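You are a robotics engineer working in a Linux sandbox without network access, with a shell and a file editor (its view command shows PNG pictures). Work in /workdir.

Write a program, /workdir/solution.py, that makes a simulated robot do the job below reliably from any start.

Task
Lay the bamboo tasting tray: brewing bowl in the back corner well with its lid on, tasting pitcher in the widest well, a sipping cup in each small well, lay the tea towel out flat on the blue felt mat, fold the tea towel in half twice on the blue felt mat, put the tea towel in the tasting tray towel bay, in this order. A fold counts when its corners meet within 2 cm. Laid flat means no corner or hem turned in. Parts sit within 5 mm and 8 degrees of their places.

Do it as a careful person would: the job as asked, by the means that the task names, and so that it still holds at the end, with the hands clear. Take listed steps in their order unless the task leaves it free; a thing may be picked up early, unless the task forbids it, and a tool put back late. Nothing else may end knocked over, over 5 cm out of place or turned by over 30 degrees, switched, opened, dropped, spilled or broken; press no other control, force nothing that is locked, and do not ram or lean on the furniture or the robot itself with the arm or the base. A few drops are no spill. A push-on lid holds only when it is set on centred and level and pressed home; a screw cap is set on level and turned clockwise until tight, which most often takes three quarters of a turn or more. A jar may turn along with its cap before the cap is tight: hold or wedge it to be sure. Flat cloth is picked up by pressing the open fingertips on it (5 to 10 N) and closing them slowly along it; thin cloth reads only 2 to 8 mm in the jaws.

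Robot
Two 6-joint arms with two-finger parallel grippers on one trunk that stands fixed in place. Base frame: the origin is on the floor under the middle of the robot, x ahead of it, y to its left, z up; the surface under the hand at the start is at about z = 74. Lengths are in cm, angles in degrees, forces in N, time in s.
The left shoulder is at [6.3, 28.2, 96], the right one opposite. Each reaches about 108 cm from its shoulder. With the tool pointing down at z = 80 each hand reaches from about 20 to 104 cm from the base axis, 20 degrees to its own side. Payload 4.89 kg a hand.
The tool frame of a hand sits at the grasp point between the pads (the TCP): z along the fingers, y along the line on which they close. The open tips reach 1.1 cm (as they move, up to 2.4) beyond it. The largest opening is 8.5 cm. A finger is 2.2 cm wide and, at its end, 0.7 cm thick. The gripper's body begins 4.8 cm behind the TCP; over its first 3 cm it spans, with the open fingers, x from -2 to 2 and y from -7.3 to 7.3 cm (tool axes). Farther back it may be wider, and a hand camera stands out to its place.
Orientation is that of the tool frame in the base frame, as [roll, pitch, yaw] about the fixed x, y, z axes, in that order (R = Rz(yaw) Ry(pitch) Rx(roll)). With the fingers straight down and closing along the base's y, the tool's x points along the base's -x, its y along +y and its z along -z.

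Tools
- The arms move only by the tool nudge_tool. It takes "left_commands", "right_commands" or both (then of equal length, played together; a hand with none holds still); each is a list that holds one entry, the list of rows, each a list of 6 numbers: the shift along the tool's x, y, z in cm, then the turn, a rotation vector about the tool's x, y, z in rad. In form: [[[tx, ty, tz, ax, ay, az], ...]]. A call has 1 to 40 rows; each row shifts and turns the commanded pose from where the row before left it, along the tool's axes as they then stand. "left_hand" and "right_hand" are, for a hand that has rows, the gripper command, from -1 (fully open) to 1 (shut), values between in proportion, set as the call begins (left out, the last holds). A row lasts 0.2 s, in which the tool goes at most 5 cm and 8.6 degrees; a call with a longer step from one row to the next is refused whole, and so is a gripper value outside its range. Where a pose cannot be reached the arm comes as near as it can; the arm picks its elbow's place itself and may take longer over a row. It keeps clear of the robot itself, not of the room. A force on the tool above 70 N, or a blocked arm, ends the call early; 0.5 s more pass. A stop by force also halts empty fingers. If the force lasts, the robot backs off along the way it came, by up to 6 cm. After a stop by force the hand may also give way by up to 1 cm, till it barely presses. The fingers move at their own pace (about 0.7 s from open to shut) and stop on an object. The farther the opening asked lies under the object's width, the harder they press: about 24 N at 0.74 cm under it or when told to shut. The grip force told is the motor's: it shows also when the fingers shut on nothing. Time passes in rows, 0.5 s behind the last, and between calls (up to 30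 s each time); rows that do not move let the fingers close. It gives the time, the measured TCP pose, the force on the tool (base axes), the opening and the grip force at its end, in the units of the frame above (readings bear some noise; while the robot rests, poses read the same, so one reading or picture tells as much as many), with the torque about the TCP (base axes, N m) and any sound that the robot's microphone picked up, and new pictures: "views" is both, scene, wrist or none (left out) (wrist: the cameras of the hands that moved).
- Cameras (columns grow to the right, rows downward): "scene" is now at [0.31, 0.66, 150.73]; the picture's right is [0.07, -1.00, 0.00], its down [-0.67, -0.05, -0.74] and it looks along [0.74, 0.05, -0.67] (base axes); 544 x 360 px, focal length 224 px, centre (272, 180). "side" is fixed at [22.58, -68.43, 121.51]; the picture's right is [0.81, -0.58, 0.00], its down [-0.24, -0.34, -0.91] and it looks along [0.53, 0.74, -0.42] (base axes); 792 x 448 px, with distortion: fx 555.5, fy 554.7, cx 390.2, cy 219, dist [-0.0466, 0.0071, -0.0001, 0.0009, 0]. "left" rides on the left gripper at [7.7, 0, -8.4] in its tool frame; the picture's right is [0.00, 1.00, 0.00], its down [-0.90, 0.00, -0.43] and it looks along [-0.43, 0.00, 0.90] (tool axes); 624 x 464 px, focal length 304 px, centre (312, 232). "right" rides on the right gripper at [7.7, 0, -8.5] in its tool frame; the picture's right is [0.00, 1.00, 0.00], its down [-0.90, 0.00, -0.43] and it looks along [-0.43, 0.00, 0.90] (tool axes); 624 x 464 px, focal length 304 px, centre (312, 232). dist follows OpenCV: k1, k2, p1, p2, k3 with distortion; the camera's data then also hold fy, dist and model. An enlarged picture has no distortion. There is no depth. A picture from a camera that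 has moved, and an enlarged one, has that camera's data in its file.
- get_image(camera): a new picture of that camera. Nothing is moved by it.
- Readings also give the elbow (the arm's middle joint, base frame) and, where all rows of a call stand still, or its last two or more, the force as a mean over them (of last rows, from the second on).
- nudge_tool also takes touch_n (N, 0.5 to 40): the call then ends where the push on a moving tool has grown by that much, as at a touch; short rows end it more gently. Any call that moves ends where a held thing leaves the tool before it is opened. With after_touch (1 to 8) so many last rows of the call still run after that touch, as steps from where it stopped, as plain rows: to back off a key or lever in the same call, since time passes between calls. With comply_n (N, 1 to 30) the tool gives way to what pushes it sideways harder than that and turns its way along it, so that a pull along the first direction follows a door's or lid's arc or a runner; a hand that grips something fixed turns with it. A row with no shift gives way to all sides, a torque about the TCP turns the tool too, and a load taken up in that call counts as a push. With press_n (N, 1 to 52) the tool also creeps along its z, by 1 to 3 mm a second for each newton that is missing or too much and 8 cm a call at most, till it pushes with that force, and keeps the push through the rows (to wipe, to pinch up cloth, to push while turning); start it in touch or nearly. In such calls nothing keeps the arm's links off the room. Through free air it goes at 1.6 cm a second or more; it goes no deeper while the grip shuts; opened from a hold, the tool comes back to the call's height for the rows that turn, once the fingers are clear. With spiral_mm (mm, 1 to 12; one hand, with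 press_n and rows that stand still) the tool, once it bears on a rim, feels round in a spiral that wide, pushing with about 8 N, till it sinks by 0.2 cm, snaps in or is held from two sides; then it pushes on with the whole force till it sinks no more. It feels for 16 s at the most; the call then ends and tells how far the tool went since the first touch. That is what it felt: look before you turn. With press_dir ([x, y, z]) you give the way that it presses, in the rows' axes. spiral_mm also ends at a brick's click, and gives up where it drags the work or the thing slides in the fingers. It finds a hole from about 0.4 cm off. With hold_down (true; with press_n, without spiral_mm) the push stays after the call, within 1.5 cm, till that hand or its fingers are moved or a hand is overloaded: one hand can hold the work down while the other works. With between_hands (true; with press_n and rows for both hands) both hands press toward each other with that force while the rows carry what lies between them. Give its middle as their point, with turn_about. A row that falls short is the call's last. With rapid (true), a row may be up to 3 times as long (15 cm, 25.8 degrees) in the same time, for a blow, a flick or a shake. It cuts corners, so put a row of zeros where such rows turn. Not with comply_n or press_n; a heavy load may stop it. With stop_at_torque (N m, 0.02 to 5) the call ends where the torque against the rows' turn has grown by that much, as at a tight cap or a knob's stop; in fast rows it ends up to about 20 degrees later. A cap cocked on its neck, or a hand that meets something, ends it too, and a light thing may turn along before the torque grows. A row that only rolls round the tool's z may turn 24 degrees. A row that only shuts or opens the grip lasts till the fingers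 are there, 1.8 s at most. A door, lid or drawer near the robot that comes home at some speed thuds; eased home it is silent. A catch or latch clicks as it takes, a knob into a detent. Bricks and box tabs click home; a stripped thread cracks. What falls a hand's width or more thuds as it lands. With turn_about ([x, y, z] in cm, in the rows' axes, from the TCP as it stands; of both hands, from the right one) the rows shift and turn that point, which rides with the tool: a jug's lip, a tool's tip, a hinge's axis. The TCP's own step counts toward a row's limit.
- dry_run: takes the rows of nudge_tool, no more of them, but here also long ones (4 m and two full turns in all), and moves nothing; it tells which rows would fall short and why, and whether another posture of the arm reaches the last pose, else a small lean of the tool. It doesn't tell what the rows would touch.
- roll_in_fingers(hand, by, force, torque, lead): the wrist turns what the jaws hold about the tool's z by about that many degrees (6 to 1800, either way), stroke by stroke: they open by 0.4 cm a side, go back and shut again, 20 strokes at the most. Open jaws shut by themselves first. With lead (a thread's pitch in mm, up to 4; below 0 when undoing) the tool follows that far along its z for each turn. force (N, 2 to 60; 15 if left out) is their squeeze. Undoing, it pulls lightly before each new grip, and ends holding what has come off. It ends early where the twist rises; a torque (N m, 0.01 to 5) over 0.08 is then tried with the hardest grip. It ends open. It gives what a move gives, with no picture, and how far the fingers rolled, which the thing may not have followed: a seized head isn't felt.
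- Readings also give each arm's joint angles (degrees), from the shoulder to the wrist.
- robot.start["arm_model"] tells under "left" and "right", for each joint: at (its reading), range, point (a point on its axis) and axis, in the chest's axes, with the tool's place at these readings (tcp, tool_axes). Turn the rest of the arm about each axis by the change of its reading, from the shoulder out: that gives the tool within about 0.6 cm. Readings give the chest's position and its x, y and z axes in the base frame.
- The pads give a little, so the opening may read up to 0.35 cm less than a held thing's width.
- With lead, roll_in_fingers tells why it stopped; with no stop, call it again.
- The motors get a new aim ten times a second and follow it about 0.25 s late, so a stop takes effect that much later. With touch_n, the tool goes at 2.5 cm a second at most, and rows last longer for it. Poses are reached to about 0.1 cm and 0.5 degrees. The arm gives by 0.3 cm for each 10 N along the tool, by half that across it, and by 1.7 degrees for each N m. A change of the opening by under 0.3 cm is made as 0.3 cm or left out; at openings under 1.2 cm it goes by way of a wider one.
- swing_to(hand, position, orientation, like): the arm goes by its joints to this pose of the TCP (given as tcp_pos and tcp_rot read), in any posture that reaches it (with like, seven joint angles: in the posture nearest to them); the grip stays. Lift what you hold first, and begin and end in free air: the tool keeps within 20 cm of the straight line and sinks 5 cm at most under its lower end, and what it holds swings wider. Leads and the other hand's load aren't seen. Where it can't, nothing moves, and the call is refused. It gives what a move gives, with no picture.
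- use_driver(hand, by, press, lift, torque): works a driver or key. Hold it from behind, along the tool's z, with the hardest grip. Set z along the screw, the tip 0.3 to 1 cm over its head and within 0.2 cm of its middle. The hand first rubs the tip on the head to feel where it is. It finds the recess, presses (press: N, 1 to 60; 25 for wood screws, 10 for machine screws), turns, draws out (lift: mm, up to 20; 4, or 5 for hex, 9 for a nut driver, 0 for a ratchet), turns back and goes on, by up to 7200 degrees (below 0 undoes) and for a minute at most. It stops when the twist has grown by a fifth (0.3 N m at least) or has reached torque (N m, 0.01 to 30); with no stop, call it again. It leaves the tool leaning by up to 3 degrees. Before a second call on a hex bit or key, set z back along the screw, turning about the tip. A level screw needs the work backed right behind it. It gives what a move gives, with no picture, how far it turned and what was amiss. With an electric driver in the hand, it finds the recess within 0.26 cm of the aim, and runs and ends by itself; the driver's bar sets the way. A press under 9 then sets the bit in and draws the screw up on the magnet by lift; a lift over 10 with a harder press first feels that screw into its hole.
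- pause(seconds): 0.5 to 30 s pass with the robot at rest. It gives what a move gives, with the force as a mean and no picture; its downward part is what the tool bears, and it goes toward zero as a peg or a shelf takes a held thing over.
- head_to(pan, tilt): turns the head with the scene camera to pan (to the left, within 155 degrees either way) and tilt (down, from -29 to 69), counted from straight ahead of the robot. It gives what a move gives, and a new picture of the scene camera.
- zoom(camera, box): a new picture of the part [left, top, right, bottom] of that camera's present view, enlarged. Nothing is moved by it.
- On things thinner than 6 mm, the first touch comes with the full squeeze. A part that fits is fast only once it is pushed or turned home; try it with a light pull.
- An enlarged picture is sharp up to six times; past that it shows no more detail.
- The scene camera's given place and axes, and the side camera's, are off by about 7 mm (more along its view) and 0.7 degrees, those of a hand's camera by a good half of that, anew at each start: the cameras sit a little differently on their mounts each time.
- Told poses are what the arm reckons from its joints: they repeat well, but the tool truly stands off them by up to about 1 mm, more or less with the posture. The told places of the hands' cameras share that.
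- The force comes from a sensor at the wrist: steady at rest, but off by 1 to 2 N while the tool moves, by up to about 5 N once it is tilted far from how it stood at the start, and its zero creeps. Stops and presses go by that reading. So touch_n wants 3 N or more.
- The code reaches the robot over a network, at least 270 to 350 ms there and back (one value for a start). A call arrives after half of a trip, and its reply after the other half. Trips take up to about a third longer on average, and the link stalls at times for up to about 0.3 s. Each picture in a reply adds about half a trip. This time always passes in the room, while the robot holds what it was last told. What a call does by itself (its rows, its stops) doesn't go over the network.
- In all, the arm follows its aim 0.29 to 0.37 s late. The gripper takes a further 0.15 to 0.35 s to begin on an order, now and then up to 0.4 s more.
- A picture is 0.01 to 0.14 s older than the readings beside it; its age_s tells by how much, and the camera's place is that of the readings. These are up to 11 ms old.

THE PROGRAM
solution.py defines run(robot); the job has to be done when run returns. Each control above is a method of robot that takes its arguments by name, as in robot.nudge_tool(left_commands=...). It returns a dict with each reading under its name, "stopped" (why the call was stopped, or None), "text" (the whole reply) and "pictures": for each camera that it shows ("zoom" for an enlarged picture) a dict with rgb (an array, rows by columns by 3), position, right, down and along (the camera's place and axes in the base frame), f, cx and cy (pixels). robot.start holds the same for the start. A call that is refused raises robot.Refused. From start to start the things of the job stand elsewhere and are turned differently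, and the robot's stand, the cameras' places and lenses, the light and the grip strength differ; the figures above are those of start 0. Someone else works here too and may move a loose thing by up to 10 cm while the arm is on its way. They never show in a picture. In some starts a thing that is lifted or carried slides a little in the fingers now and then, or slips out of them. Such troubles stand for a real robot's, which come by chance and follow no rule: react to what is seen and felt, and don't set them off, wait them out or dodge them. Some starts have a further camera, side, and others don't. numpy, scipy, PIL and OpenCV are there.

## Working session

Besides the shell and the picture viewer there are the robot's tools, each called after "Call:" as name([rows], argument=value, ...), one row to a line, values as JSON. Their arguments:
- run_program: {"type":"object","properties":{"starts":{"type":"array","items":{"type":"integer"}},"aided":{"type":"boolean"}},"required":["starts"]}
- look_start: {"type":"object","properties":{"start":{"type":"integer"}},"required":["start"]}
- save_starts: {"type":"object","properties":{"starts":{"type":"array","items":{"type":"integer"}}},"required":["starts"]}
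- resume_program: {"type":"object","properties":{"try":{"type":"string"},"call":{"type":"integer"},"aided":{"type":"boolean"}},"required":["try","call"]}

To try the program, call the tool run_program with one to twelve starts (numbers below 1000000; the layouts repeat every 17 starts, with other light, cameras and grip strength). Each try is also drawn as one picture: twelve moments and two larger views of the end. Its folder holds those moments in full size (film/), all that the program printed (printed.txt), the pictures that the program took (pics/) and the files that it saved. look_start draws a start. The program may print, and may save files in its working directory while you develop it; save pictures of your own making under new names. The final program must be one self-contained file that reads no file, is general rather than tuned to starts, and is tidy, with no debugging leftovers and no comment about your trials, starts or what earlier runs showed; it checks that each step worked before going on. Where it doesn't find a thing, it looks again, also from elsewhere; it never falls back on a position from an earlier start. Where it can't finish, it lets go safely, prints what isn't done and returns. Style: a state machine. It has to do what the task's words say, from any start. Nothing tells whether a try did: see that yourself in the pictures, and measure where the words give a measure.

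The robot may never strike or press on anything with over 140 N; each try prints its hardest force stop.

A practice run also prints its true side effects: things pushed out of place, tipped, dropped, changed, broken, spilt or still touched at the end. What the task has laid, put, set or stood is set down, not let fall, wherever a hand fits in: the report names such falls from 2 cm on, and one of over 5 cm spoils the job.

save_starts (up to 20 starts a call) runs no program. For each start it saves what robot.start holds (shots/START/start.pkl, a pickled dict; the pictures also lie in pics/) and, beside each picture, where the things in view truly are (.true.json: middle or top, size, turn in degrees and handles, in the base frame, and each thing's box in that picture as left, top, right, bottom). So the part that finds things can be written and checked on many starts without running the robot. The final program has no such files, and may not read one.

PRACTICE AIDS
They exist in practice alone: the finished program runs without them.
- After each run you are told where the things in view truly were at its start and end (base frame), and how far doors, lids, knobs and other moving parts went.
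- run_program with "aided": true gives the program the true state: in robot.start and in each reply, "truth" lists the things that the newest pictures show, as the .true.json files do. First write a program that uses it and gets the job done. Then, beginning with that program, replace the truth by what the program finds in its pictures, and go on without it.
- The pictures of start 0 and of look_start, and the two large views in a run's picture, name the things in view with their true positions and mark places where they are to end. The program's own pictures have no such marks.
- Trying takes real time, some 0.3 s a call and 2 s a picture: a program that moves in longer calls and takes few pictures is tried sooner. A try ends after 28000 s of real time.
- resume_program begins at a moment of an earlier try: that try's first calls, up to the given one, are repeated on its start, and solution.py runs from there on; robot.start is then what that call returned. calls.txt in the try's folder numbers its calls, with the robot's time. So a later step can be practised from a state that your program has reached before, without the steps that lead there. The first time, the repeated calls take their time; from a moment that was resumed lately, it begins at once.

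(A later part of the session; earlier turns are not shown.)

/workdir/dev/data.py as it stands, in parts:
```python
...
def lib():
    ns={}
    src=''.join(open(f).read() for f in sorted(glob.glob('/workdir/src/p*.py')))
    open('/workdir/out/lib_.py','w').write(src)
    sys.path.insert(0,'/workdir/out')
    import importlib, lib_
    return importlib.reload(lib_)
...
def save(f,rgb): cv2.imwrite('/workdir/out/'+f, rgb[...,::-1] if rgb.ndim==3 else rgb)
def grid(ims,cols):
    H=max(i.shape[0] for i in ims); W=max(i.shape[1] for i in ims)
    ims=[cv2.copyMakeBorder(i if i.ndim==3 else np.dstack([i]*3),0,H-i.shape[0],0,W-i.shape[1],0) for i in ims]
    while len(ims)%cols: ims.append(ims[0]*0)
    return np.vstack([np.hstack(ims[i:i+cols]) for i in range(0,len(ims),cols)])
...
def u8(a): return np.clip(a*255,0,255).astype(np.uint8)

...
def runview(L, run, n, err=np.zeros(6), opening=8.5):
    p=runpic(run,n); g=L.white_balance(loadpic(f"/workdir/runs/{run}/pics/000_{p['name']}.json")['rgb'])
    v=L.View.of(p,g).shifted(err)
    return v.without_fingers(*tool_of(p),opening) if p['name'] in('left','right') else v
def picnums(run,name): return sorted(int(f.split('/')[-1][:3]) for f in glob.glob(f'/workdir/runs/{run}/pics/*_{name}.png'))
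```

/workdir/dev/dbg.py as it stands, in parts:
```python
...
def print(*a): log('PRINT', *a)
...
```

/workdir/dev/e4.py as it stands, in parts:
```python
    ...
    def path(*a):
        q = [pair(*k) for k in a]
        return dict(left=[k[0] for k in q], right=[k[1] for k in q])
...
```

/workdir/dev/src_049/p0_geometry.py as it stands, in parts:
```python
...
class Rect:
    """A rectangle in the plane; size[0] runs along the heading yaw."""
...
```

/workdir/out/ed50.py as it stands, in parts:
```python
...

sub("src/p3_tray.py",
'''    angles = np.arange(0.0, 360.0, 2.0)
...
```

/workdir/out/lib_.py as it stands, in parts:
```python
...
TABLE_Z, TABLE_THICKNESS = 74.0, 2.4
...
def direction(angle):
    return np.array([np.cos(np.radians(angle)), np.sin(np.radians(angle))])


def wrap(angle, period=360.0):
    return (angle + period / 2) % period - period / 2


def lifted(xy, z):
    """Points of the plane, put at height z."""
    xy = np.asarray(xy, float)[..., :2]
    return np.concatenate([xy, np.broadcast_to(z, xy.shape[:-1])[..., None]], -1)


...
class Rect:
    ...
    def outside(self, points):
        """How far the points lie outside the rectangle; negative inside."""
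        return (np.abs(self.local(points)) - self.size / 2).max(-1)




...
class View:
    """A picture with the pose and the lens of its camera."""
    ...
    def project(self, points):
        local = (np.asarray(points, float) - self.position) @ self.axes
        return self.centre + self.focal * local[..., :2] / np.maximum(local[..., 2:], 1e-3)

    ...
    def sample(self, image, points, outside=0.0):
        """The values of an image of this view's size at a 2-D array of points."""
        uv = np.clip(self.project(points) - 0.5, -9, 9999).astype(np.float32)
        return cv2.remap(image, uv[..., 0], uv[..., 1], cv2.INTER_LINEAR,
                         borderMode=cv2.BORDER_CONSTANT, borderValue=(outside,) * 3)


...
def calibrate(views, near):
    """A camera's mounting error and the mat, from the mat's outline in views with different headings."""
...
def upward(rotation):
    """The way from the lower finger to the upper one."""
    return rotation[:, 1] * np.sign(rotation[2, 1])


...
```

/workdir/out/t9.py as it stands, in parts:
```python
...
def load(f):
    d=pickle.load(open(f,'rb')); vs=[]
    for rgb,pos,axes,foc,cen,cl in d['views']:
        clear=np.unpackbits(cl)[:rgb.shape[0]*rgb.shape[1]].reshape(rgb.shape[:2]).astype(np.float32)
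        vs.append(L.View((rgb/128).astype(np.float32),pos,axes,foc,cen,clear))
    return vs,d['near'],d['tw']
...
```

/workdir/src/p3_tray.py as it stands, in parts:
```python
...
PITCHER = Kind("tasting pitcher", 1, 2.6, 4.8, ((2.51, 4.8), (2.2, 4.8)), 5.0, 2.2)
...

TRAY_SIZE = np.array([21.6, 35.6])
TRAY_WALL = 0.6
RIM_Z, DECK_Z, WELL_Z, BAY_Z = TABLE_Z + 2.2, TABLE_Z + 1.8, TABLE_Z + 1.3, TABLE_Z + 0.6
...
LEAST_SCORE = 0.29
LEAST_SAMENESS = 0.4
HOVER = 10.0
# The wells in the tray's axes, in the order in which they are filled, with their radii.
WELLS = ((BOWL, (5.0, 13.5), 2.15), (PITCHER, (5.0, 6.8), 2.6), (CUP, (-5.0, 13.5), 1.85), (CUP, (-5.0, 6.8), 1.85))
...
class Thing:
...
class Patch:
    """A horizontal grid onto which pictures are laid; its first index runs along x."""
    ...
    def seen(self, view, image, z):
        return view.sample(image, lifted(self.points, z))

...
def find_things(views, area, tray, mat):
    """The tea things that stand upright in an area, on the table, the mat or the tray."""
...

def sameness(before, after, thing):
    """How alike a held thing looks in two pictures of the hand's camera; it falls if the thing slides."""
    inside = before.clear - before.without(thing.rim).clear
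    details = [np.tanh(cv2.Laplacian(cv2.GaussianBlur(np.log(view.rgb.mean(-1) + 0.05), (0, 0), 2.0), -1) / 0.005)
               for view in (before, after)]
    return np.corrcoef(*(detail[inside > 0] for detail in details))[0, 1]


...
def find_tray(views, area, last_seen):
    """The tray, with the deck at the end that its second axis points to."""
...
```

View /workdir/out/m.png

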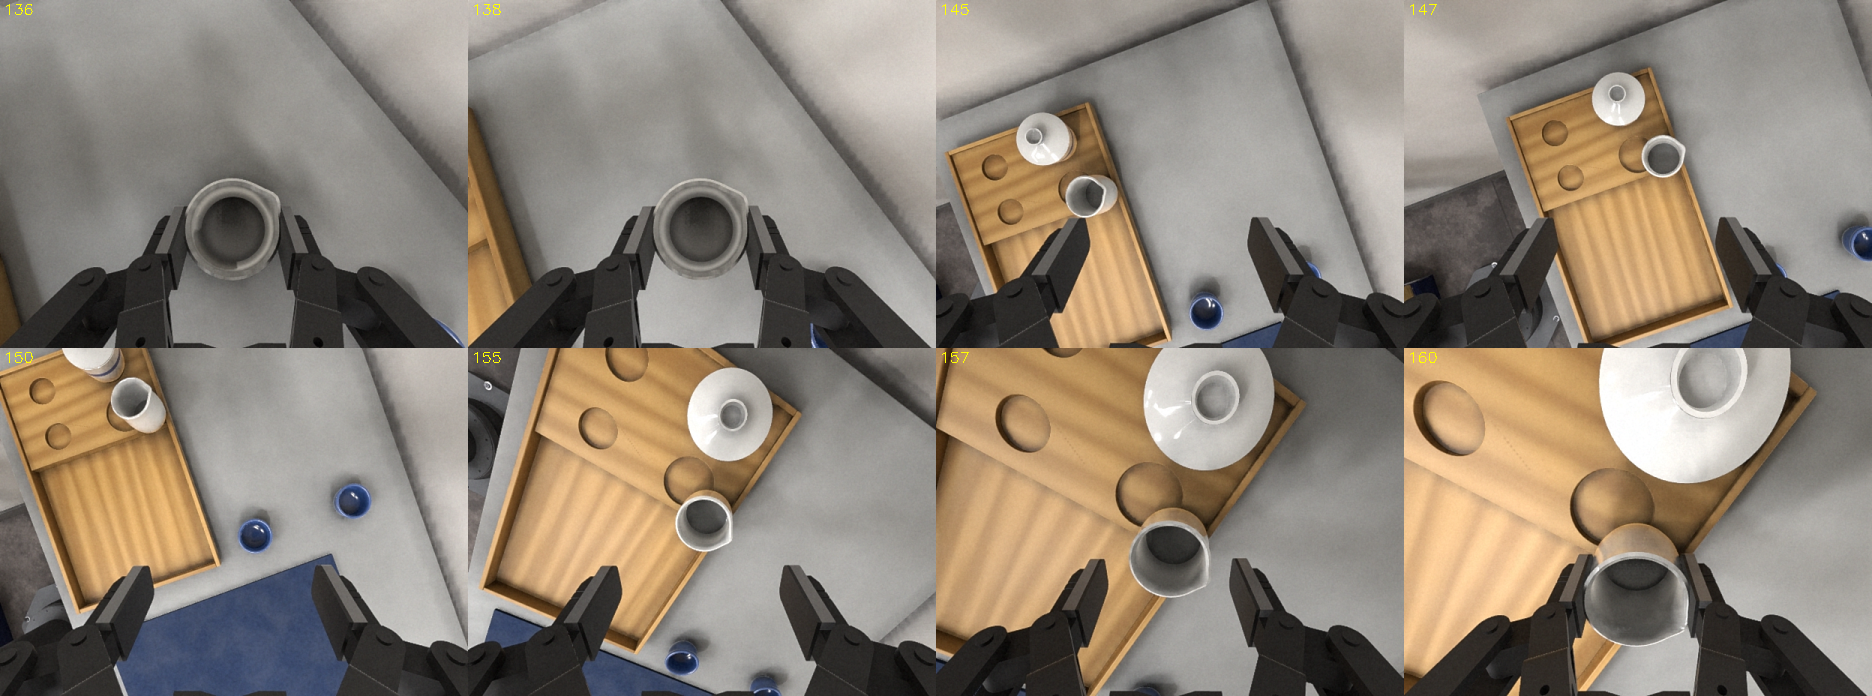

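```bash
cd /workdir && cp -r src dev/src_062 && grep -h "DROP tasting" runs/038_start*/log.txt | sed 's/DROP tasting pitcher at//' | cut -c1-110 | head -40; python - <<'EOF'
import pickle,glob
for f in sorted(glob.glob('/workdir/runs/038_start*/t_*.pkl')):
    d=pickle.load(open(f,'rb'))
    for t in d['truth']:
        if 'pitcher' in t['name'] and t['tilt']>6: print(f[14:],len(d['views']),{k:v for k,v in t.items() if k not in('name','box','boxes')})
EOF
sed -n 1,41p src/p1_robot.py; sed -n 72,98p src/p1_robot.py
```

```text
 [83.3 32.5 79.6] kick 30 [([83.4, 34.3, 78.5], 11)] found 5
 [87.5 30.2 78.6] kick 0 [([88.3, 29.8, 76.4], 0)] found 5
 [85.  32.2 78.6] kick 0 [([89.6, 32.2, 76.5], 89)] found 2
 [92.4 29.1 78.6] kick 0 [([91.4, 30.3, 76.4], 0)] found 5
 [81.6 39.1 78.5] kick 0 [([79.6, 34.5, 77.1], 89)] found 3
 [82.1 37.1 79.2] kick 20 [([78.6, 39.8, 77.8], 90)] found 4
 None kick 0 [([78.6, 39.8, 77.8], 90)] found 3
 [83.  37.7 79. ] kick 10 [([81.7, 39.1, 78.4], 7)] found 4
 [87.1 32.7 78.9] kick 10 [([92.3, 24.6, 76.4], 90)] found 2
 [86.6 28.  78.6] kick 0 [([86.1, 29.3, 76.4], 0)] found 5
 [80.1 37.6 79.6] kick 30 [([78.7, 35.7, 77.1], 89)] found 3
 [88.7 32.9 78.9] kick 10 [([88.0, 33.5, 76.4], 0)] found 5
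 [83.4 38.  78.9] kick 10 [([82.7, 39.0, 78.5], 9)] found 4
 [80.  38.4 79.3] kick 30 [([76.2, 35.6, 77.1], 89)] found 3
 [88.1 31.8 79.1] kick 20 [([99.8, 22.8, 76.4], 90)] found 3
 [90.1 28.9 78.9] kick 10 [([87.7, 36.4, 76.5], 89)] found 4
 [85.2 27.4 78.6] kick 0 [([84.4, 27.5, 78.6], 0)] found 5
 [86.8 26.4 78.6] kick 0 [([87.3, 27.5, 76.4], 0)] found 4
 [84.5 31.2 78.6] kick 0 [([80.2, 31.8, 77.1], 89)] found 2
 [82.6 37.7 79.2] kick 20 [([83.1, 38.9, 78.4], 7)] found 5
 [85.9 29.5 79.5] kick 30 [([94.4, 26.1, 76.5], 89)] found 3
 [80.8 35.1 79.3] kick 20 [([77.4, 40.0, 78.0], 80)] found 4
 [89.  27.1 78.9] kick 10 [([87.1, 32.7, 76.8], 78)] found 4
038_start85/t_078.pkl 4 {'centre': [83.4, 34.3, 78.5], 'size': [5.0, 5.0, 4.8], 'yaw': -4.0, 'tilt': 11, 'foot_top_z': [75.7, 81.4]}
038_start85/t_236.pkl 8 {'centre': [89.6, 32.2, 76.5], 'size': [5.0, 5.0, 4.8], 'yaw': -89.0, 'tilt': 89, 'foot_top_z': [73.4, 79.6]}
038_start86/t_144.pkl 8 {'centre': [79.6, 34.5, 77.1], 'size': [5.0, 5.0, 4.8], 'yaw': -45.0, 'tilt': 89, 'foot_top_z': [73.5, 80.6]}
038_start86/t_260.pkl 8 {'centre': [79.6, 34.5, 77.1], 'size': [5.0, 5.0, 4.8], 'yaw': -45.0, 'tilt': 89, 'foot_top_z': [73.5, 80.6]}
038_start87/t_065.pkl 8 {'centre': [78.6, 39.8, 77.8], 'size': [5.0, 5.0, 4.8], 'yaw': -133.0, 'tilt': 90, 'foot_top_z': [74.6, 80.9]}
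038_start87/t_094.pkl 8 {'centre': [78.6, 39.8, 77.8], 'size': [5.0, 5.0, 4.8], 'yaw': -132.0, 'tilt': 90, 'foot_top_z': [74.6, 80.9]}
038_start87/t_181.pkl 8 {'centre': [78.6, 39.8, 77.7], 'size': [5.0, 5.0, 4.8], 'yaw': -133.0, 'tilt': 90, 'foot_top_z': [74.6, 80.9]}
038_start87/t_210.pkl 8 {'centre': [78.6, 39.8, 77.7], 'size': [5.0, 5.0, 4.8], 'yaw': -133.0, 'tilt': 90, 'foot_top_z': [74.6, 80.9]}
038_start88/t_094.pkl 8 {'centre': [81.7, 39.1, 78.4], 'size': [5.0, 5.0, 4.8], 'yaw': -16.0, 'tilt': 7, 'foot_top_z': [75.7, 81.2]}
038_start88/t_123.pkl 8 {'centre': [81.7, 39.1, 78.4], 'size': [5.0, 5.0, 4.8], 'yaw': -16.0, 'tilt': 7, 'foot_top_z': [75.7, 81.2]}
038_start88/t_210.pkl 8 {'centre': [92.3, 24.7, 76.4], 'size': [5.0, 5.0, 4.8], 'yaw': 161.0, 'tilt': 90, 'foot_top_z': [73.4, 79.5]}
038_start88/t_239.pkl 8 {'centre': [92.3, 24.7, 76.4], 'size': [5.0, 5.0, 4.8], 'yaw': 161.0, 'tilt': 90, 'foot_top_z': [73.4, 79.5]}
038_start89/t_144.pkl 8 {'centre': [78.7, 35.7, 77.1], 'size': [5.0, 5.0, 4.8], 'yaw': 2.0, 'tilt': 89, 'foot_top_z': [74.3, 79.9]}
038_start90/t_123.pkl 8 {'centre': [82.7, 39.0, 78.5], 'size': [5.0, 5.0, 4.8], 'yaw': 76.0, 'tilt': 9, 'foot_top_z': [75.7, 81.3]}
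038_start90/t_240.pkl 8 {'centre': [76.2, 35.6, 77.1], 'size': [5.0, 5.0, 4.8], 'yaw': 152.0, 'tilt': 89, 'foot_top_z': [73.6, 80.5]}
038_start90/t_269.pkl 8 {'centre': [76.2, 35.6, 77.1], 'size': [5.0, 5.0, 4.8], 'yaw': 152.0, 'tilt': 89, 'foot_top_z': [73.6, 80.5]}
038_start91/t_094.pkl 8 {'centre': [99.8, 22.8, 76.4], 'size': [5.0, 5.0, 4.8], 'yaw': -23.0, 'tilt': 90, 'foot_top_z': [72.9, 80.0]}
038_start91/t_123.pkl 8 {'centre': [99.8, 22.8, 76.4], 'size': [5.0, 5.0, 4.8], 'yaw': -23.0, 'tilt': 90, 'foot_top_z': [72.9, 80.0]}
038_start91/t_239.pkl 8 {'centre': [90.5, 31.3, 76.5], 'size': [5.0, 5.0, 4.8], 'yaw': -176.0, 'tilt': 89, 'foot_top_z': [73.1, 79.8]}
038_start91/t_297.pkl 8 {'centre': [90.5, 31.3, 76.5], 'size': [5.0, 5.0, 4.8], 'yaw': -176.0, 'tilt': 89, 'foot_top_z': [73.1, 79.8]}
038_start92/t_086.pkl 8 {'centre': [87.7, 36.4, 76.5], 'size': [5.0, 5.0, 4.8], 'yaw': 16.0, 'tilt': 89, 'foot_top_z': [73.2, 79.8]}
038_start92/t_144.pkl 8 {'centre': [87.7, 36.4, 76.5], 'size': [5.0, 5.0, 4.8], 'yaw': 16.0, 'tilt': 89, 'foot_top_z': [73.2, 79.8]}
038_start92/t_231.pkl 8 {'centre': [94.6, 36.0, 76.5], 'size': [5.0, 5.0, 4.8], 'yaw': 177.0, 'tilt': 89, 'foot_top_z': [73.5, 79.5]}
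038_start92/t_260.pkl 8 {'centre': [94.6, 36.0, 76.5], 'size': [5.0, 5.0, 4.8], 'yaw': 177.0, 'tilt': 89, 'foot_top_z': [73.5, 79.5]}
038_start93/t_202.pkl 8 {'centre': [80.2, 31.8, 77.1], 'size': [5.0, 5.0, 4.8], 'yaw': -86.0, 'tilt': 89, 'foot_top_z': [74.2, 80.0]}
038_start94/t_057.pkl 4 {'centre': [83.1, 38.9, 78.4], 'size': [5.0, 5.0, 4.8], 'yaw': 1.0, 'tilt': 7, 'foot_top_z': [75.7, 81.1]}
038_start94/t_086.pkl 8 {'centre': [83.1, 38.9, 78.4], 'size': [5.0, 5.0, 4.8], 'yaw': 1.0, 'tilt': 7, 'foot_top_z': [75.7, 81.1]}
038_start94/t_115.pkl 8 {'centre': [83.1, 38.9, 78.4], 'size': [5.0, 5.0, 4.8], 'yaw': 1.0, 'tilt': 7, 'foot_top_z': [75.7, 81.1]}
038_start94/t_173.pkl 8 {'centre': [94.4, 26.1, 76.5], 'size': [5.0, 5.0, 4.8], 'yaw': 105.0, 'tilt': 89, 'foot_top_z': [73.1, 79.8]}
038_start94/t_202.pkl 8 {'centre': [90.0, 40.1, 76.4], 'size': [5.0, 5.0, 4.8], 'yaw': 110.0, 'tilt': 90, 'foot_top_z': [72.9, 80.0]}
038_start95/t_080.pkl 8 {'centre': [77.4, 40.0, 78.0], 'size': [5.0, 5.0, 4.8], 'yaw': 28.0, 'tilt': 80, 'foot_top_z': [74.2, 81.9]}
038_start95/t_138.pkl 8 {'centre': [76.5, 39.2, 78.0], 'size': [5.0, 5.0, 4.8], 'yaw': 8.0, 'tilt': 80, 'foot_top_z': [74.6, 81.5]}
038_start95/t_196.pkl 8 {'centre': [76.5, 39.2, 78.0], 'size': [5.0, 5.0, 4.8], 'yaw': 8.0, 'tilt': 80, 'foot_top_z': [74.6, 81.5]}
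038_start95/t_254.pkl 8 {'centre': [76.5, 38.4, 78.0], 'size': [5.0, 5.0, 4.8], 'yaw': 18.0, 'tilt': 82, 'foot_top_z': [74.5, 81.5]}
038_start96/t_086.pkl 8 {'centre': [87.1, 32.7, 76.8], 'size': [5.0, 5.0, 4.8], 'yaw': 14.0, 'tilt': 78, 'foot_top_z': [73.3, 80.3]}
038_start96/t_139.pkl 8 {'centre': [87.1, 32.7, 76.8], 'size': [5.0, 5.0, 4.8], 'yaw': 14.0, 'tilt': 78, 'foot_top_z': [73.3, 80.3]}


# ---------------------------------------------------------------- arms and cameras

class Arm:
    """Closed-form kinematics of one arm, in the elbow-up posture that it starts in."""

    def __init__(self, start, hand):
        model = start["arm_model"][hand]
        point, axis = np.array(model["point"]), np.array(model["axis"])
        self.base = point[0] + start["chest position"]
        self.side = SIDE[hand]
        across = axis[1]

        def in_plane(v):
            return np.linalg.norm(v - across * (v @ across))

        self.upper = in_plane(point[3] - point[1])
        self.fore = in_plane(point[4] - point[3])
        self.offset = abs((point[5] - point[0]) @ across)
        self.wrist_link = abs((point[6] - point[5]) @ axis[5])
        self.tool_link = abs((model["tcp"] - point[5]) @ axis[6])

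    def solve(self, position, rotation):
        """The joints' places for a tool pose, the reach left over and the wrist's roll."""
        wrist = position - self.tool_link * rotation[:, 2]
        flat = (wrist - self.base)[:2]
        swing = np.degrees(np.arcsin(min(1.0, self.offset / np.linalg.norm(flat))))
        ahead = lifted(direction(heading(flat) + self.side * swing), 0.0)
        left = np.cross(UP, ahead)
        link = unit(np.cross(rotation[:, 2], left))
        knuckle = wrist - self.wrist_link * link
        end = knuckle + self.side * self.offset * left
        span = dist(end, self.base)
        along = (span ** 2 + self.upper ** 2 - self.fore ** 2) / (2 * span)
        chord = unit(end - self.base)
        rise = np.sqrt(max(self.upper ** 2 - along ** 2, 0.0))
        return dict(wrist=wrist, knuckle=knuckle, end=end, outward=self.side * left,
                    elbow=self.base + along * chord + rise * np.cross(chord, left),
                    spare=self.upper + self.fore - span,
                    roll=np.degrees(np.arctan2(rotation[:, 1] @ link, -rotation[:, 0] @ link)))
            beads(j["end"] + 2 * j["outward"], j["knuckle"], 4.2, 5),
            beads(j["knuckle"] - 2 * link, j["wrist"], 4.2, 4),
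            beads(j["wrist"] - 2 * rotation[:, 2], on_tool(0, 0, -11), 4.3, 5),
            beads(on_tool(0, -4.5, -6), on_tool(0, 4.5, -6), 2.6, 4),
            beads(on_tool(8, 0, -9.5), on_tool(8, 0, -9.5), 3.0, 1)])


def white_balance(rgb):
    """Gains that make the pale, bright parts of a picture grey."""
    colours = rgb[::4, ::4].reshape(-1, 3) + 1.0
    pale = colours[colours.min(1) > 0.68 * colours.max(1)]
    if len(pale) < 200:
        return np.ones(3)
    pale = pale[pale.sum(1) >= np.percentile(pale.sum(1), 60)]
    return 1 / np.median(pale / pale.mean(1, keepdims=True), 0)


@dataclass
class View:
    """A picture with the pose and the lens of its camera."""
    rgb: np.ndarray
    position: np.ndarray
    axes: np.ndarray
    focal: float
    centre: np.ndarray
    clear: np.ndarray
```

```bash
cd /workdir && cat > out/t63.py <<'EOF'
import sys,glob; sys.path.insert(0,'/workdir/dev')
from data import *
L=lib()
SETS=['85/t_236','86/t_144','87/t_065','88/t_210','89/t_144','90/t_240','91/t_094','91/t_239','92/t_086','92/t_231','93/t_202','94/t_173','94/t_202','95/t_080','96/t_086','95/t_254']
def load(s):
    d=pickle.load(open(f'/workdir/runs/038_start{s}.pkl','rb'))
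    V=[]
    for j,p,a,f,c,cl in d['views']:
        rgb=cv2.imdecode(j,1).astype(np.float32)/128
        V.append(L.View(rgb,p,a,f,c,np.unpackbits(cl)[:rgb.shape[0]*rgb.shape[1]].reshape(rgb.shape[:2]).astype(np.float32)))
    t=[t for t in d['truth'] if 'pitcher' in t['name']][0]
    return V,t,L.Rect(d['tray'][0],d['tray'][1],L.TRAY_SIZE),L.Rect(*d['mat']),d
def crop(v,c,size=120):
    uv=v.project(np.array(c)); h=4.6*v.focal/np.linalg.norm(v.position-c)*1.15
    M=np.array([[2*h/size,0,uv[0]-h],[0,2*h/size,uv[1]-h]])
    return u8(cv2.warpAffine(v.rgb,M,(size,size),flags=cv2.WARP_INVERSE_MAP|cv2.INTER_LINEAR)),M
if __name__=='__main__':
    ims=[]
    for s in SETS:
        V,t,*_=load(s); ims+=[crop(v,t['centre'])[0] for v in V]
    save('m.png',grid(ims,16))
EOF
python out/t63.py; sed -n 1,74p src/p0_geometry.py; sed -n 83,140p src/p0_geometry.py
```

```text
"""Lay the bamboo tasting tray, then spread, fold and stow the tea towel.

Lengths are in cm, angles in degrees, places in the robot's base frame.
"""
from collections import Counter
from dataclasses import dataclass, replace
from functools import cached_property
from itertools import permutations, product

import cv2
import numpy as np
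from scipy import ndimage
from scipy.optimize import least_squares
from scipy.spatial.transform import Rotation

HANDS = ("left", "right")
SIDE = {"left": 1.0, "right": -1.0}
UP = np.array([0.0, 0.0, 1.0])
FINGERS_DOWN = np.diag([-1.0, 1.0, -1.0])
TABLE_Z, TABLE_THICKNESS = 74.0, 2.4
MAX_OPENING, MOST_ROWS = 8.5, 40
MAT_Z = TABLE_Z + 0.4
# How far the walls stand off the table's back and left edges.
WALL_GAP = 1.7
# The clearance that the arms keep from the walls and from each other.
LEAST_ROOM = 0.3

# Colours as hue, spread of the hue and least saturation.
BLUE = (222, 25, 0.25)
BAMBOO = (36, 13, 0.28)
RED = (5, 17, 0.30)


class Trouble(Exception):
    """A step cannot be carried out."""


class Lost(Trouble):
    """The towel is not where it was looked for."""


# ---------------------------------------------------------------- geometry

def unit(v):
    v = np.asarray(v, float)
    return v / max(np.linalg.norm(v), 1e-9)


def dist(a, b):
    return float(np.linalg.norm(np.asarray(a, float) - b))


def heading(v):
    return float(np.degrees(np.arctan2(v[1], v[0])))


def direction(angle):
    return np.array([np.cos(np.radians(angle)), np.sin(np.radians(angle))])


def wrap(angle, period=360.0):
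    return (angle + period / 2) % period - period / 2


def lifted(xy, z):
    """Points of the plane, put at height z."""
    xy = np.asarray(xy, float)[..., :2]
    return np.concatenate([xy, np.broadcast_to(z, xy.shape[:-1])[..., None]], -1)


def turn(axis, angle):
    return Rotation.from_rotvec(unit(axis) * np.radians(angle)).as_matrix()



def as_paths(stations):
    """A list of poses for each hand, from a list of stations that each give all hands' poses."""
    return {hand: [station[hand] for station in stations] for hand in stations[0]}


def tip_reach(opening):
    """How far the fingertips stand beyond the TCP."""
    return 2.4 - 5.7 * (1 - np.sqrt(1 - ((opening / 2 - 0.55) / 5.7) ** 2))


def gripper_points(position, rotation, opening):
    """Points on the outside of the fingers, the gripper's body and the camera."""
    tip, pad = tip_reach(opening), opening / 2
    profile = [(1.1, pad, tip), (1.1, pad + 0.7, tip), (1.1, pad + 0.9, tip - 1.5), (1.1, pad + 1.3, tip - 3),
               (1.6, pad + 2.8, tip - 4.5), (2.0, pad + 3.1, -4.8), (2.0, pad / 2, -4.8), (10.0, 2.2, -8.0)]
    local = [(x * across, y * side, z) for x, y, z in profile for across in (-1, 0, 1) for side in (-1, 1)
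             if x < 5 or across > 0]
    return position + np.array(local) @ rotation.T


def beads(a, b, radius, count):
    """A capsule as rows of x, y, z, radius."""
    return np.column_stack([np.linspace(a, b, count), np.full(count, radius)])


def gap(first, second):
    """The least clearance between two sets of spheres."""
    apart = np.linalg.norm(first[:, None, :3] - second[None, :, :3], axis=-1)
    return float((apart - first[:, None, 3] - second[None, :, 3]).min())


@dataclass
class Rect:
    """A rectangle in the plane; size[0] runs along the heading yaw."""
    centre: np.ndarray
    yaw: float
    size: np.ndarray

    @classmethod
    def around(cls, points):
        """The smallest rectangle round the points, with its yaw within 45 degrees of straight ahead."""
        centre, size, angle = cv2.minAreaRect(np.asarray(points, np.float32))
        yaw = wrap(angle, 90.0)
        return cls(np.array(centre), yaw, np.array(size if round((angle - yaw) / 90) % 2 == 0 else size[::-1]))

    @property
    def axes(self):
        return np.array([direction(self.yaw), direction(self.yaw + 90)])

    def at(self, *local):
        return self.centre + np.array(local) @ self.axes

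    def local(self, points):
        return (np.asarray(points, float)[..., :2] - self.centre) @ self.axes.T

    def outside(self, points):
        """How far the points lie outside the rectangle; negative inside."""
```

View /workdir/out/m.png

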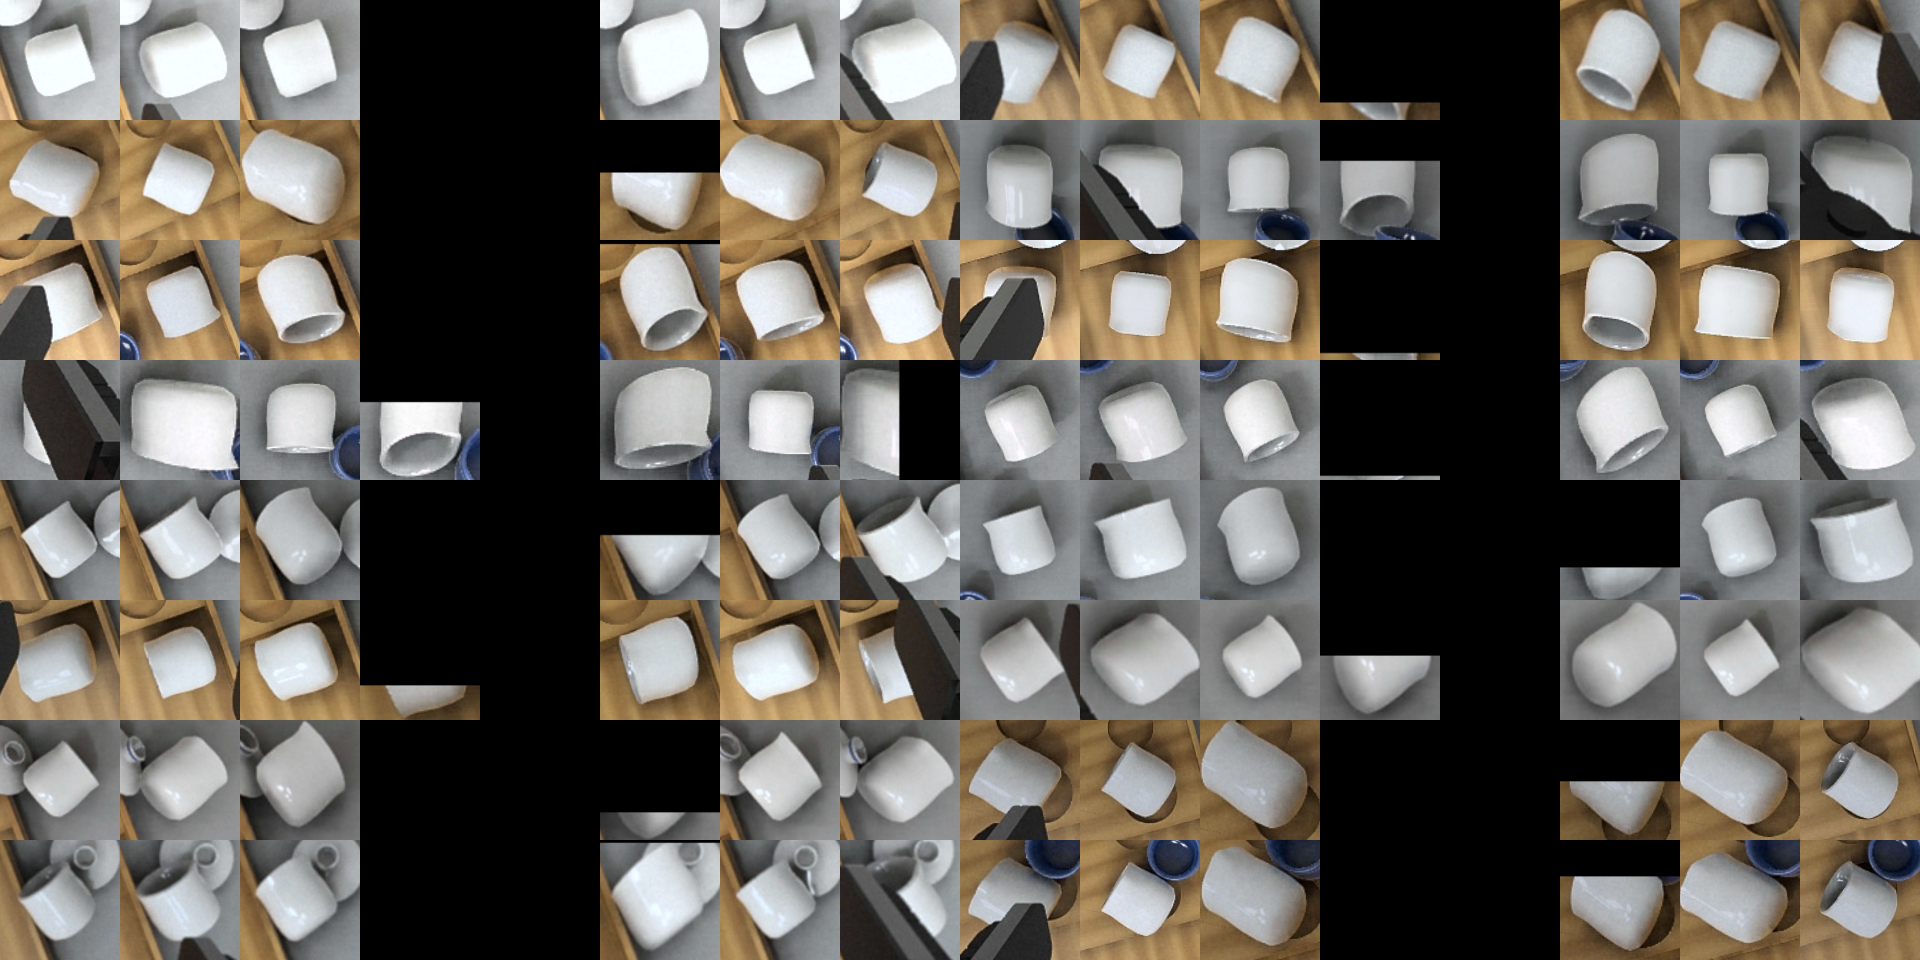

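```bash
cd /workdir && python - <<'EOF'
p='src/p3_tray.py'; s=open(p).read()
s=s.replace('''def sameness(before''','''def lying_fit(views, poses, width):
    """For poses (x, y, z, heading of the mouth) of a lying pitcher, how much paler it is within their outlines."""
    along, radius, slope = np.repeat(PITCHER_PROFILE, 20, 0).T
    ring = np.tile(direction(np.arange(0, 360, 18)), len(PITCHER_PROFILE))
    spins = Rotation.from_euler("z", poses[:, 3:], degrees=True).as_matrix()
    points = poses[:, None, :3] + np.column_stack([along, *(radius * ring)]) @ spins.transpose(0, 2, 1)
    normals = np.column_stack([direction(slope)[1], *(direction(slope)[0] * ring)]) @ spins.transpose(0, 2, 1)
    total = count = 0
    for view in views:
        pale, rays = np.log(cv2.GaussianBlur(view.rgb.min(-1), (0, 0), 0.8) + 0.05), points - view.position
        slant = (rays * normals).sum(-1) / np.linalg.norm(rays, axis=-1)
        weight = np.exp(-(slant / 0.2) ** 2) * view.sample(view.clear, points + width * normals)
        step = view.sample(pale, points - width * normals) - view.sample(pale, points + width * normals)
        total, count = total + (weight * np.tanh(step / 0.25)).sum(1), count + weight.sum(1)
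    return total / np.maximum(count, 25 * np.sqrt(len(views)))


def find_fallen_pitcher(views, area, tray, things):
    """The middle of the pitcher where it lies on its side, and the heading of its mouth; None if it is not seen."""
    places = Patch(area.centre, area.size / 2, 1.2).points.reshape(-1, 2)
    for thing in things:
        places = places[np.linalg.norm(places - thing.foot[:2], axis=1) > thing.kind.radius + 1.2]
    floors = np.where(tray.outside(places) < 0, WELL_Z, TABLE_Z)
    poses = np.column_stack([places, floors + PITCHER.radius, np.zeros(len(places))])
    fit = lying_fit(views, poses, 1.2)
    poses = poses[np.argmax(fit)] + np.outer(np.arange(0, 360, 30), (0, 0, 0, 1))
    for width in (0.8, 0.6, 0.45, 0.3, 0.2, 0.2):
        moves = width * np.array(list(product((-1, 0, 1), repeat=4))) * (0.6, 0.6, 0.4, 15)
        options = poses[:, None] + moves
        fit = lying_fit(views, options.reshape(-1, 4), width).reshape(len(poses), -1)
        poses = options[np.arange(len(poses)), fit.argmax(1)]
    return poses, fit.max(1)


def sameness(before''')
s=s.replace('''TRAY_SIZE = np''','''# The pitcher's wall from its lip down: height over its middle, radius, and how far the wall faces upward.
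PITCHER_PROFILE = ((2.4, 2.5, 90), (2.4, 2.5, 65), (2.35, 2.5, 35), (1.5, 2.35, 0), (0.2, 2.45, 0), (-1.2, 2.5, 0),
                   (-2.05, 2.3, -35), (-2.3, 2.05, -65), (-2.4, 1.85, -90))

TRAY_SIZE = np''',1)
open(p,'w').write(s)
EOF
cat > out/t64.py <<'EOF'
import sys,time; sys.path.insert(0,'/workdir/out')
from t63 import *
from multiprocessing import Pool
def one(s):
    V,t,tray,mat,d=load(s); K={k.name:k for k in L.KINDS}
    things=[L.Thing(K[n],f,sc) for n,f,sc in d['found']]
    area=L.Rect(mat.centre+(5,25),0.,np.array([58.,80.])); t0=time.time()
    P,F=L.find_fallen_pitcher(V,area,tray,things); k=F.argmax(); p=P[k]
    other=[F[np.abs(L.wrap(P[:,3]-p[3]-a))<45].max(initial=0) for a in (180,90,270)]
    ims=[]
    for v in V[:3]+V[5:6]:
        im,M=crop(v,t['centre']); im=im.copy()
        q=(v.project([p[:3],p[:3]+2.4*L.lifted(L.direction(p[3]),0.)])-M[:,2])/M[0,0]
        cv2.arrowedLine(im,tuple(int(x) for x in q[0]),tuple(int(x) for x in q[1]),(255,0,0),2,tipLength=.3); ims.append(im)
    return (s,(p[:3]-t['centre']).round(1),round(p[3]),t['yaw'],F[k].round(2),np.round(other,2),'P' if any(x.kind is L.PITCHER for x in things) else '',round(time.time()-t0,1)),ims
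if __name__=='__main__':
    with Pool(2) as p: R=p.map(one,SETS)
    for r,_ in R: print(*r)
    save('m.png',grid([i for _,ims in R for i in ims],16))
EOF
OMP_NUM_THREADS=1 python out/t64.py
```

```text
85/t_236 [-0.1  0.   0.1] 359 -89.0 0.79 [0.75 0.59 0.59]  7.8
86/t_144 [ 9.6 20.8  0.3] 16 -45.0 0.72 [0.65 0.7  0.65]  6.8
87/t_065 [ 0.  -0.   0.2] 137 -133.0 0.89 [0.86 0.77 0.81]  7.8
88/t_210 [-2.2 29.1  1.2] 197 161.0 0.62 [0.6  0.44 0.59]  6.2
89/t_144 [ 0.1 -0.1  0.1] 272 2.0 0.92 [0.83 0.77 0.7 ]  6.6
90/t_240 [ 0.  -0.2  0.1] 242 152.0 0.88 [0.86 0.66 0.66]  7.3
91/t_094 [-10.1  25.2   0.3] 157 -23.0 0.66 [0.54 0.56 0.58]  7.2
91/t_239 [ 0. -0. -0.] 272 -176.0 0.81 [0.73 0.59 0.59]  6.7
92/t_086 [ 0.1 -0.1  0.3] 106 16.0 0.81 [0.75 0.68 0.66]  7.8
92/t_231 [ 0.  -0.1  0.1] 88 177.0 0.83 [0.76 0.61 0.7 ]  7.8
93/t_202 [-0.3 -0.2  0.1] 2 -86.0 0.89 [0.88 0.69 0.67]  6.7
94/t_173 [-0.2  0.1  0.2] 12 105.0 0.81 [0.73 0.7  0.66]  7.8
94/t_202 [-0.1 -0.2  0.4] 22 110.0 0.81 [0.75 0.64 0.68]  6.3
95/t_080 [ 0.  -0.1  0.3] 129 28.0 0.85 [0.76 0.77 0.79]  6.9
96/t_086 [-0.2 -0.3  0.3] 104 14.0 0.65 [0.58 0.57 0.55]  6.3
95/t_254 [-0.1 -0.1  0.3] 129 18.0 0.84 [0.78 0.72 0.79]  7.0
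```

View /workdir/out/m.png

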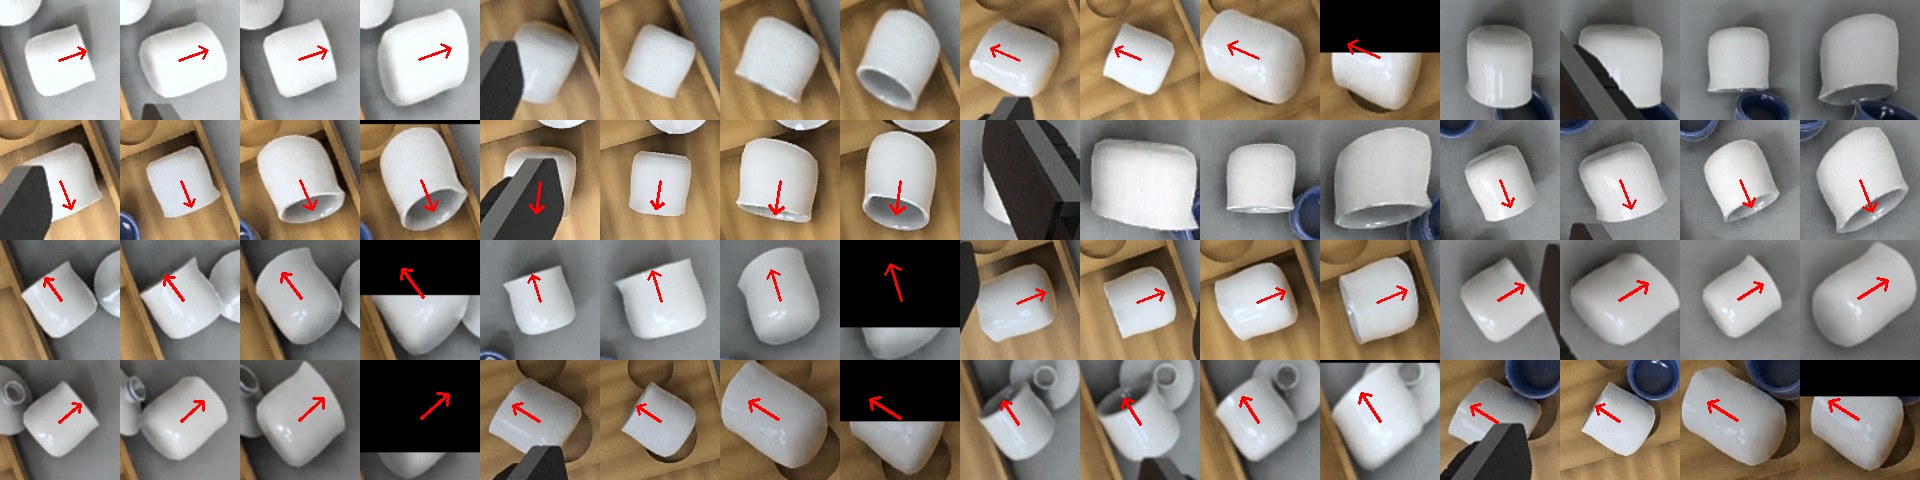

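```bash
cd /workdir && python - <<'EOF'
p='src/p3_tray.py'; s=open(p).read()
a=s.index('def find_fallen_pitcher'); b=s.index('def sameness(before')
s=s[:a]+'''def find_lying_pitcher(views, area, tray, things):
    """The pose of the pitcher where it lies on its side; None if it is not to be seen."""
    places = Patch(area.centre, area.size / 2, 1.2).points.reshape(-1, 2)
    for thing in things:
        places = places[np.linalg.norm(places - thing.foot[:2], axis=1) > thing.kind.radius + 1.2]
    floors = np.where(tray.outside(places) < 0, WELL_Z, TABLE_Z)
    poses = np.column_stack([places, floors + PITCHER.radius, np.zeros(len(places))])
    poses = poses[np.argmax(lying_fit(views, poses, 1.2))] + np.outer(np.arange(0, 360, 30), (0, 0, 0, 1))
    for width in (0.8, 0.6, 0.45, 0.3, 0.2, 0.15, 0.12):
        options = poses[:, None] + width * np.array(list(product((-1, 0, 1), repeat=4))) * (0.6, 0.6, 0.4, 15)
        fit = lying_fit(views, options.reshape(-1, 4), width).reshape(len(poses), -1)
        poses = options[np.arange(len(poses)), fit.argmax(1)]
    global DBG; DBG = poses, fit.max(1)
    return poses[fit.max(1).argmax()] if fit.max() > LEAST_LYING_FIT else None


'''+s[b:]
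s=s.replace("LEAST_SAMENESS = 0.4\n","LEAST_SAMENESS = 0.4\nLEAST_LYING_FIT = 0.35\n")
open(p,'w').write(s)
EOF
cat > out/t64.py <<'EOF'
import sys,time; sys.path.insert(0,'/workdir/out')
from t63 import *
from multiprocessing import Pool
def rundata(run,nums):
    E,mat=L.calibrate([runview(L,run,n) for n in picnums(run,'left')[1:6]],np.array([81.,-5.5]))
    V=[runview(L,run,n,E) for n in nums]; area=L.Rect(mat.centre+(5,25),0.,np.array([58.,80.]))
    tray=L.find_tray(V,area,None); return V,tray,mat,L.find_things(V,area,tray,mat)
def one(s):
    if isinstance(s,str):
        V,t,tray,mat,d=load(s); K={k.name:k for k in L.KINDS}
        things=[L.Thing(K[n],f,sc) for n,f,sc in d['found']]
        things+=[L.Thing(L.BOWL,np.array(x['centre'])) for x in d['truth'] if 'bowl' in x['name'] and x['tilt']>6]
    else:
        V,tray,mat,things=rundata(*s[:2]); t=dict(centre=s[2],yaw=0); s=s[0]
    area=L.Rect(mat.centre+(5,25),0.,np.array([58.,80.])); t0=time.time()
    L.find_lying_pitcher(V,area,tray,things); P,F=L.DBG; k=F.argmax(); p=P[k]
    other=[F[np.abs(L.wrap(P[:,3]-p[3]-a))<45].max(initial=0) for a in (180,90,270)]
    single=[L.lying_fit([v],p[None],0.4)[0].round(2) for v in V[:3]]
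    return (s,(p[:3]-t['centre']).round(1),round(p[3]),t['yaw'],F[k].round(2),np.round(other,2),[float(x) for x in single],'P' if any(x.kind is L.PITCHER for x in things) else '',round(time.time()-t0,1))
if __name__=='__main__':
    with Pool(2) as p: R=p.map(one,SETS+[('062_start173',[126,128,131,133,136,138,140,142],[97.7,27.9,76.5]),('062_start173',[104,107,109,111],[0,0,0]),('062_start176',[176,178,180,182],[0,0,0])],1)
    for r in R: print(*r)
EOF
OMP_NUM_THREADS=1 python out/t64.py
```

```text
85/t_236 [-0.1 -0.   0.1] -2 -89.0 0.67 [0.6  0.45 0.46] [0.86, 0.76, 0.87]  9.4
86/t_144 [ 0.  0. -0.] 224 -45.0 0.77 [0.71 0.56 0.59] [0.79, 0.9, 0.95]  7.4
87/t_065 [ 0.  -0.   0.2] 137 -133.0 0.79 [0.75 0.66 0.69] [0.97, 0.96, 0.92]  8.1
88/t_210 [-0.2 -0.1  0.3] 254 161.0 0.69 [0.6  0.54 0.47] [0.93, 0.91, 0.96]  9.8
89/t_144 [ 0.1 -0.1  0.1] 272 2.0 0.84 [0.71 0.7  0.58] [0.82, 0.93, 0.99]  8.9
90/t_240 [ 0.  -0.2  0.1] 243 152.0 0.79 [0.73 0.56 0.55] [0.36, 0.93, 0.87]  8.9
91/t_094 [-0.  -0.   0.1] 249 -23.0 0.74 [0.62 0.45 0.45] [0.14, 0.88, 0.92]  6.7
91/t_239 [ 0. -0. -0.] 274 -176.0 0.67 [0.58 0.45 0.47] [0.83, 0.9, 0.84]  6.8
92/t_086 [ 0.1 -0.2  0.2] 106 16.0 0.71 [0.65 0.57 0.52] [0.92, 0.84, 0.97]  7.0
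92/t_231 [ 0.  -0.1  0.1] 88 177.0 0.7 [0.63 0.45 0.58] [0.92, 0.93, 0.96]  7.7
93/t_202 [-0.1 -0.1  0.1] 180 -86.0 0.78 [0.78 0.56 0.58] [0.95, 0.9, 0.96]  8.3
94/t_173 [-0.2  0.1  0.2] 12 105.0 0.68 [0.58 0.55 0.5 ] [0.87, 0.92, 0.91]  7.2
94/t_202 [-0.1 -0.1  0.3] 21 110.0 0.7 [0.61 0.51 0.56] [0.95, 0.89, 0.95]  7.3
95/t_080 [ 0.1 -0.2  0.3] 128 28.0 0.75 [0.64 0.64 0.69] [0.9, 0.98, 0.86]  6.7
96/t_086 [-0.1 -0.3  0.3] 105 14.0 0.53 [0.48 0.46 0.45] [0.72, 0.46, 0.89]  6.4
95/t_254 [ 0.  -0.1  0.3] 130 18.0 0.76 [0.65 0.61 0.67] [0.8, 0.97, 0.87]  7.7
062_start173 [-0.2 -0.2  0.1] 369 0 0.77 [0.61 0.53 0.46] [0.95, 0.91, 0.92]  7.5
062_start173 [74.9 15.7 75.9] 296 0 0.3 [0.29 0.21 0.2 ] [0.0, 0.0, 0.55] P 3.7
062_start176 [59.5 25.6 76.7] 177 0 0.33 [0.32 0.24 0.27] [0.0, 0.33, 0.23] P 3.5
```

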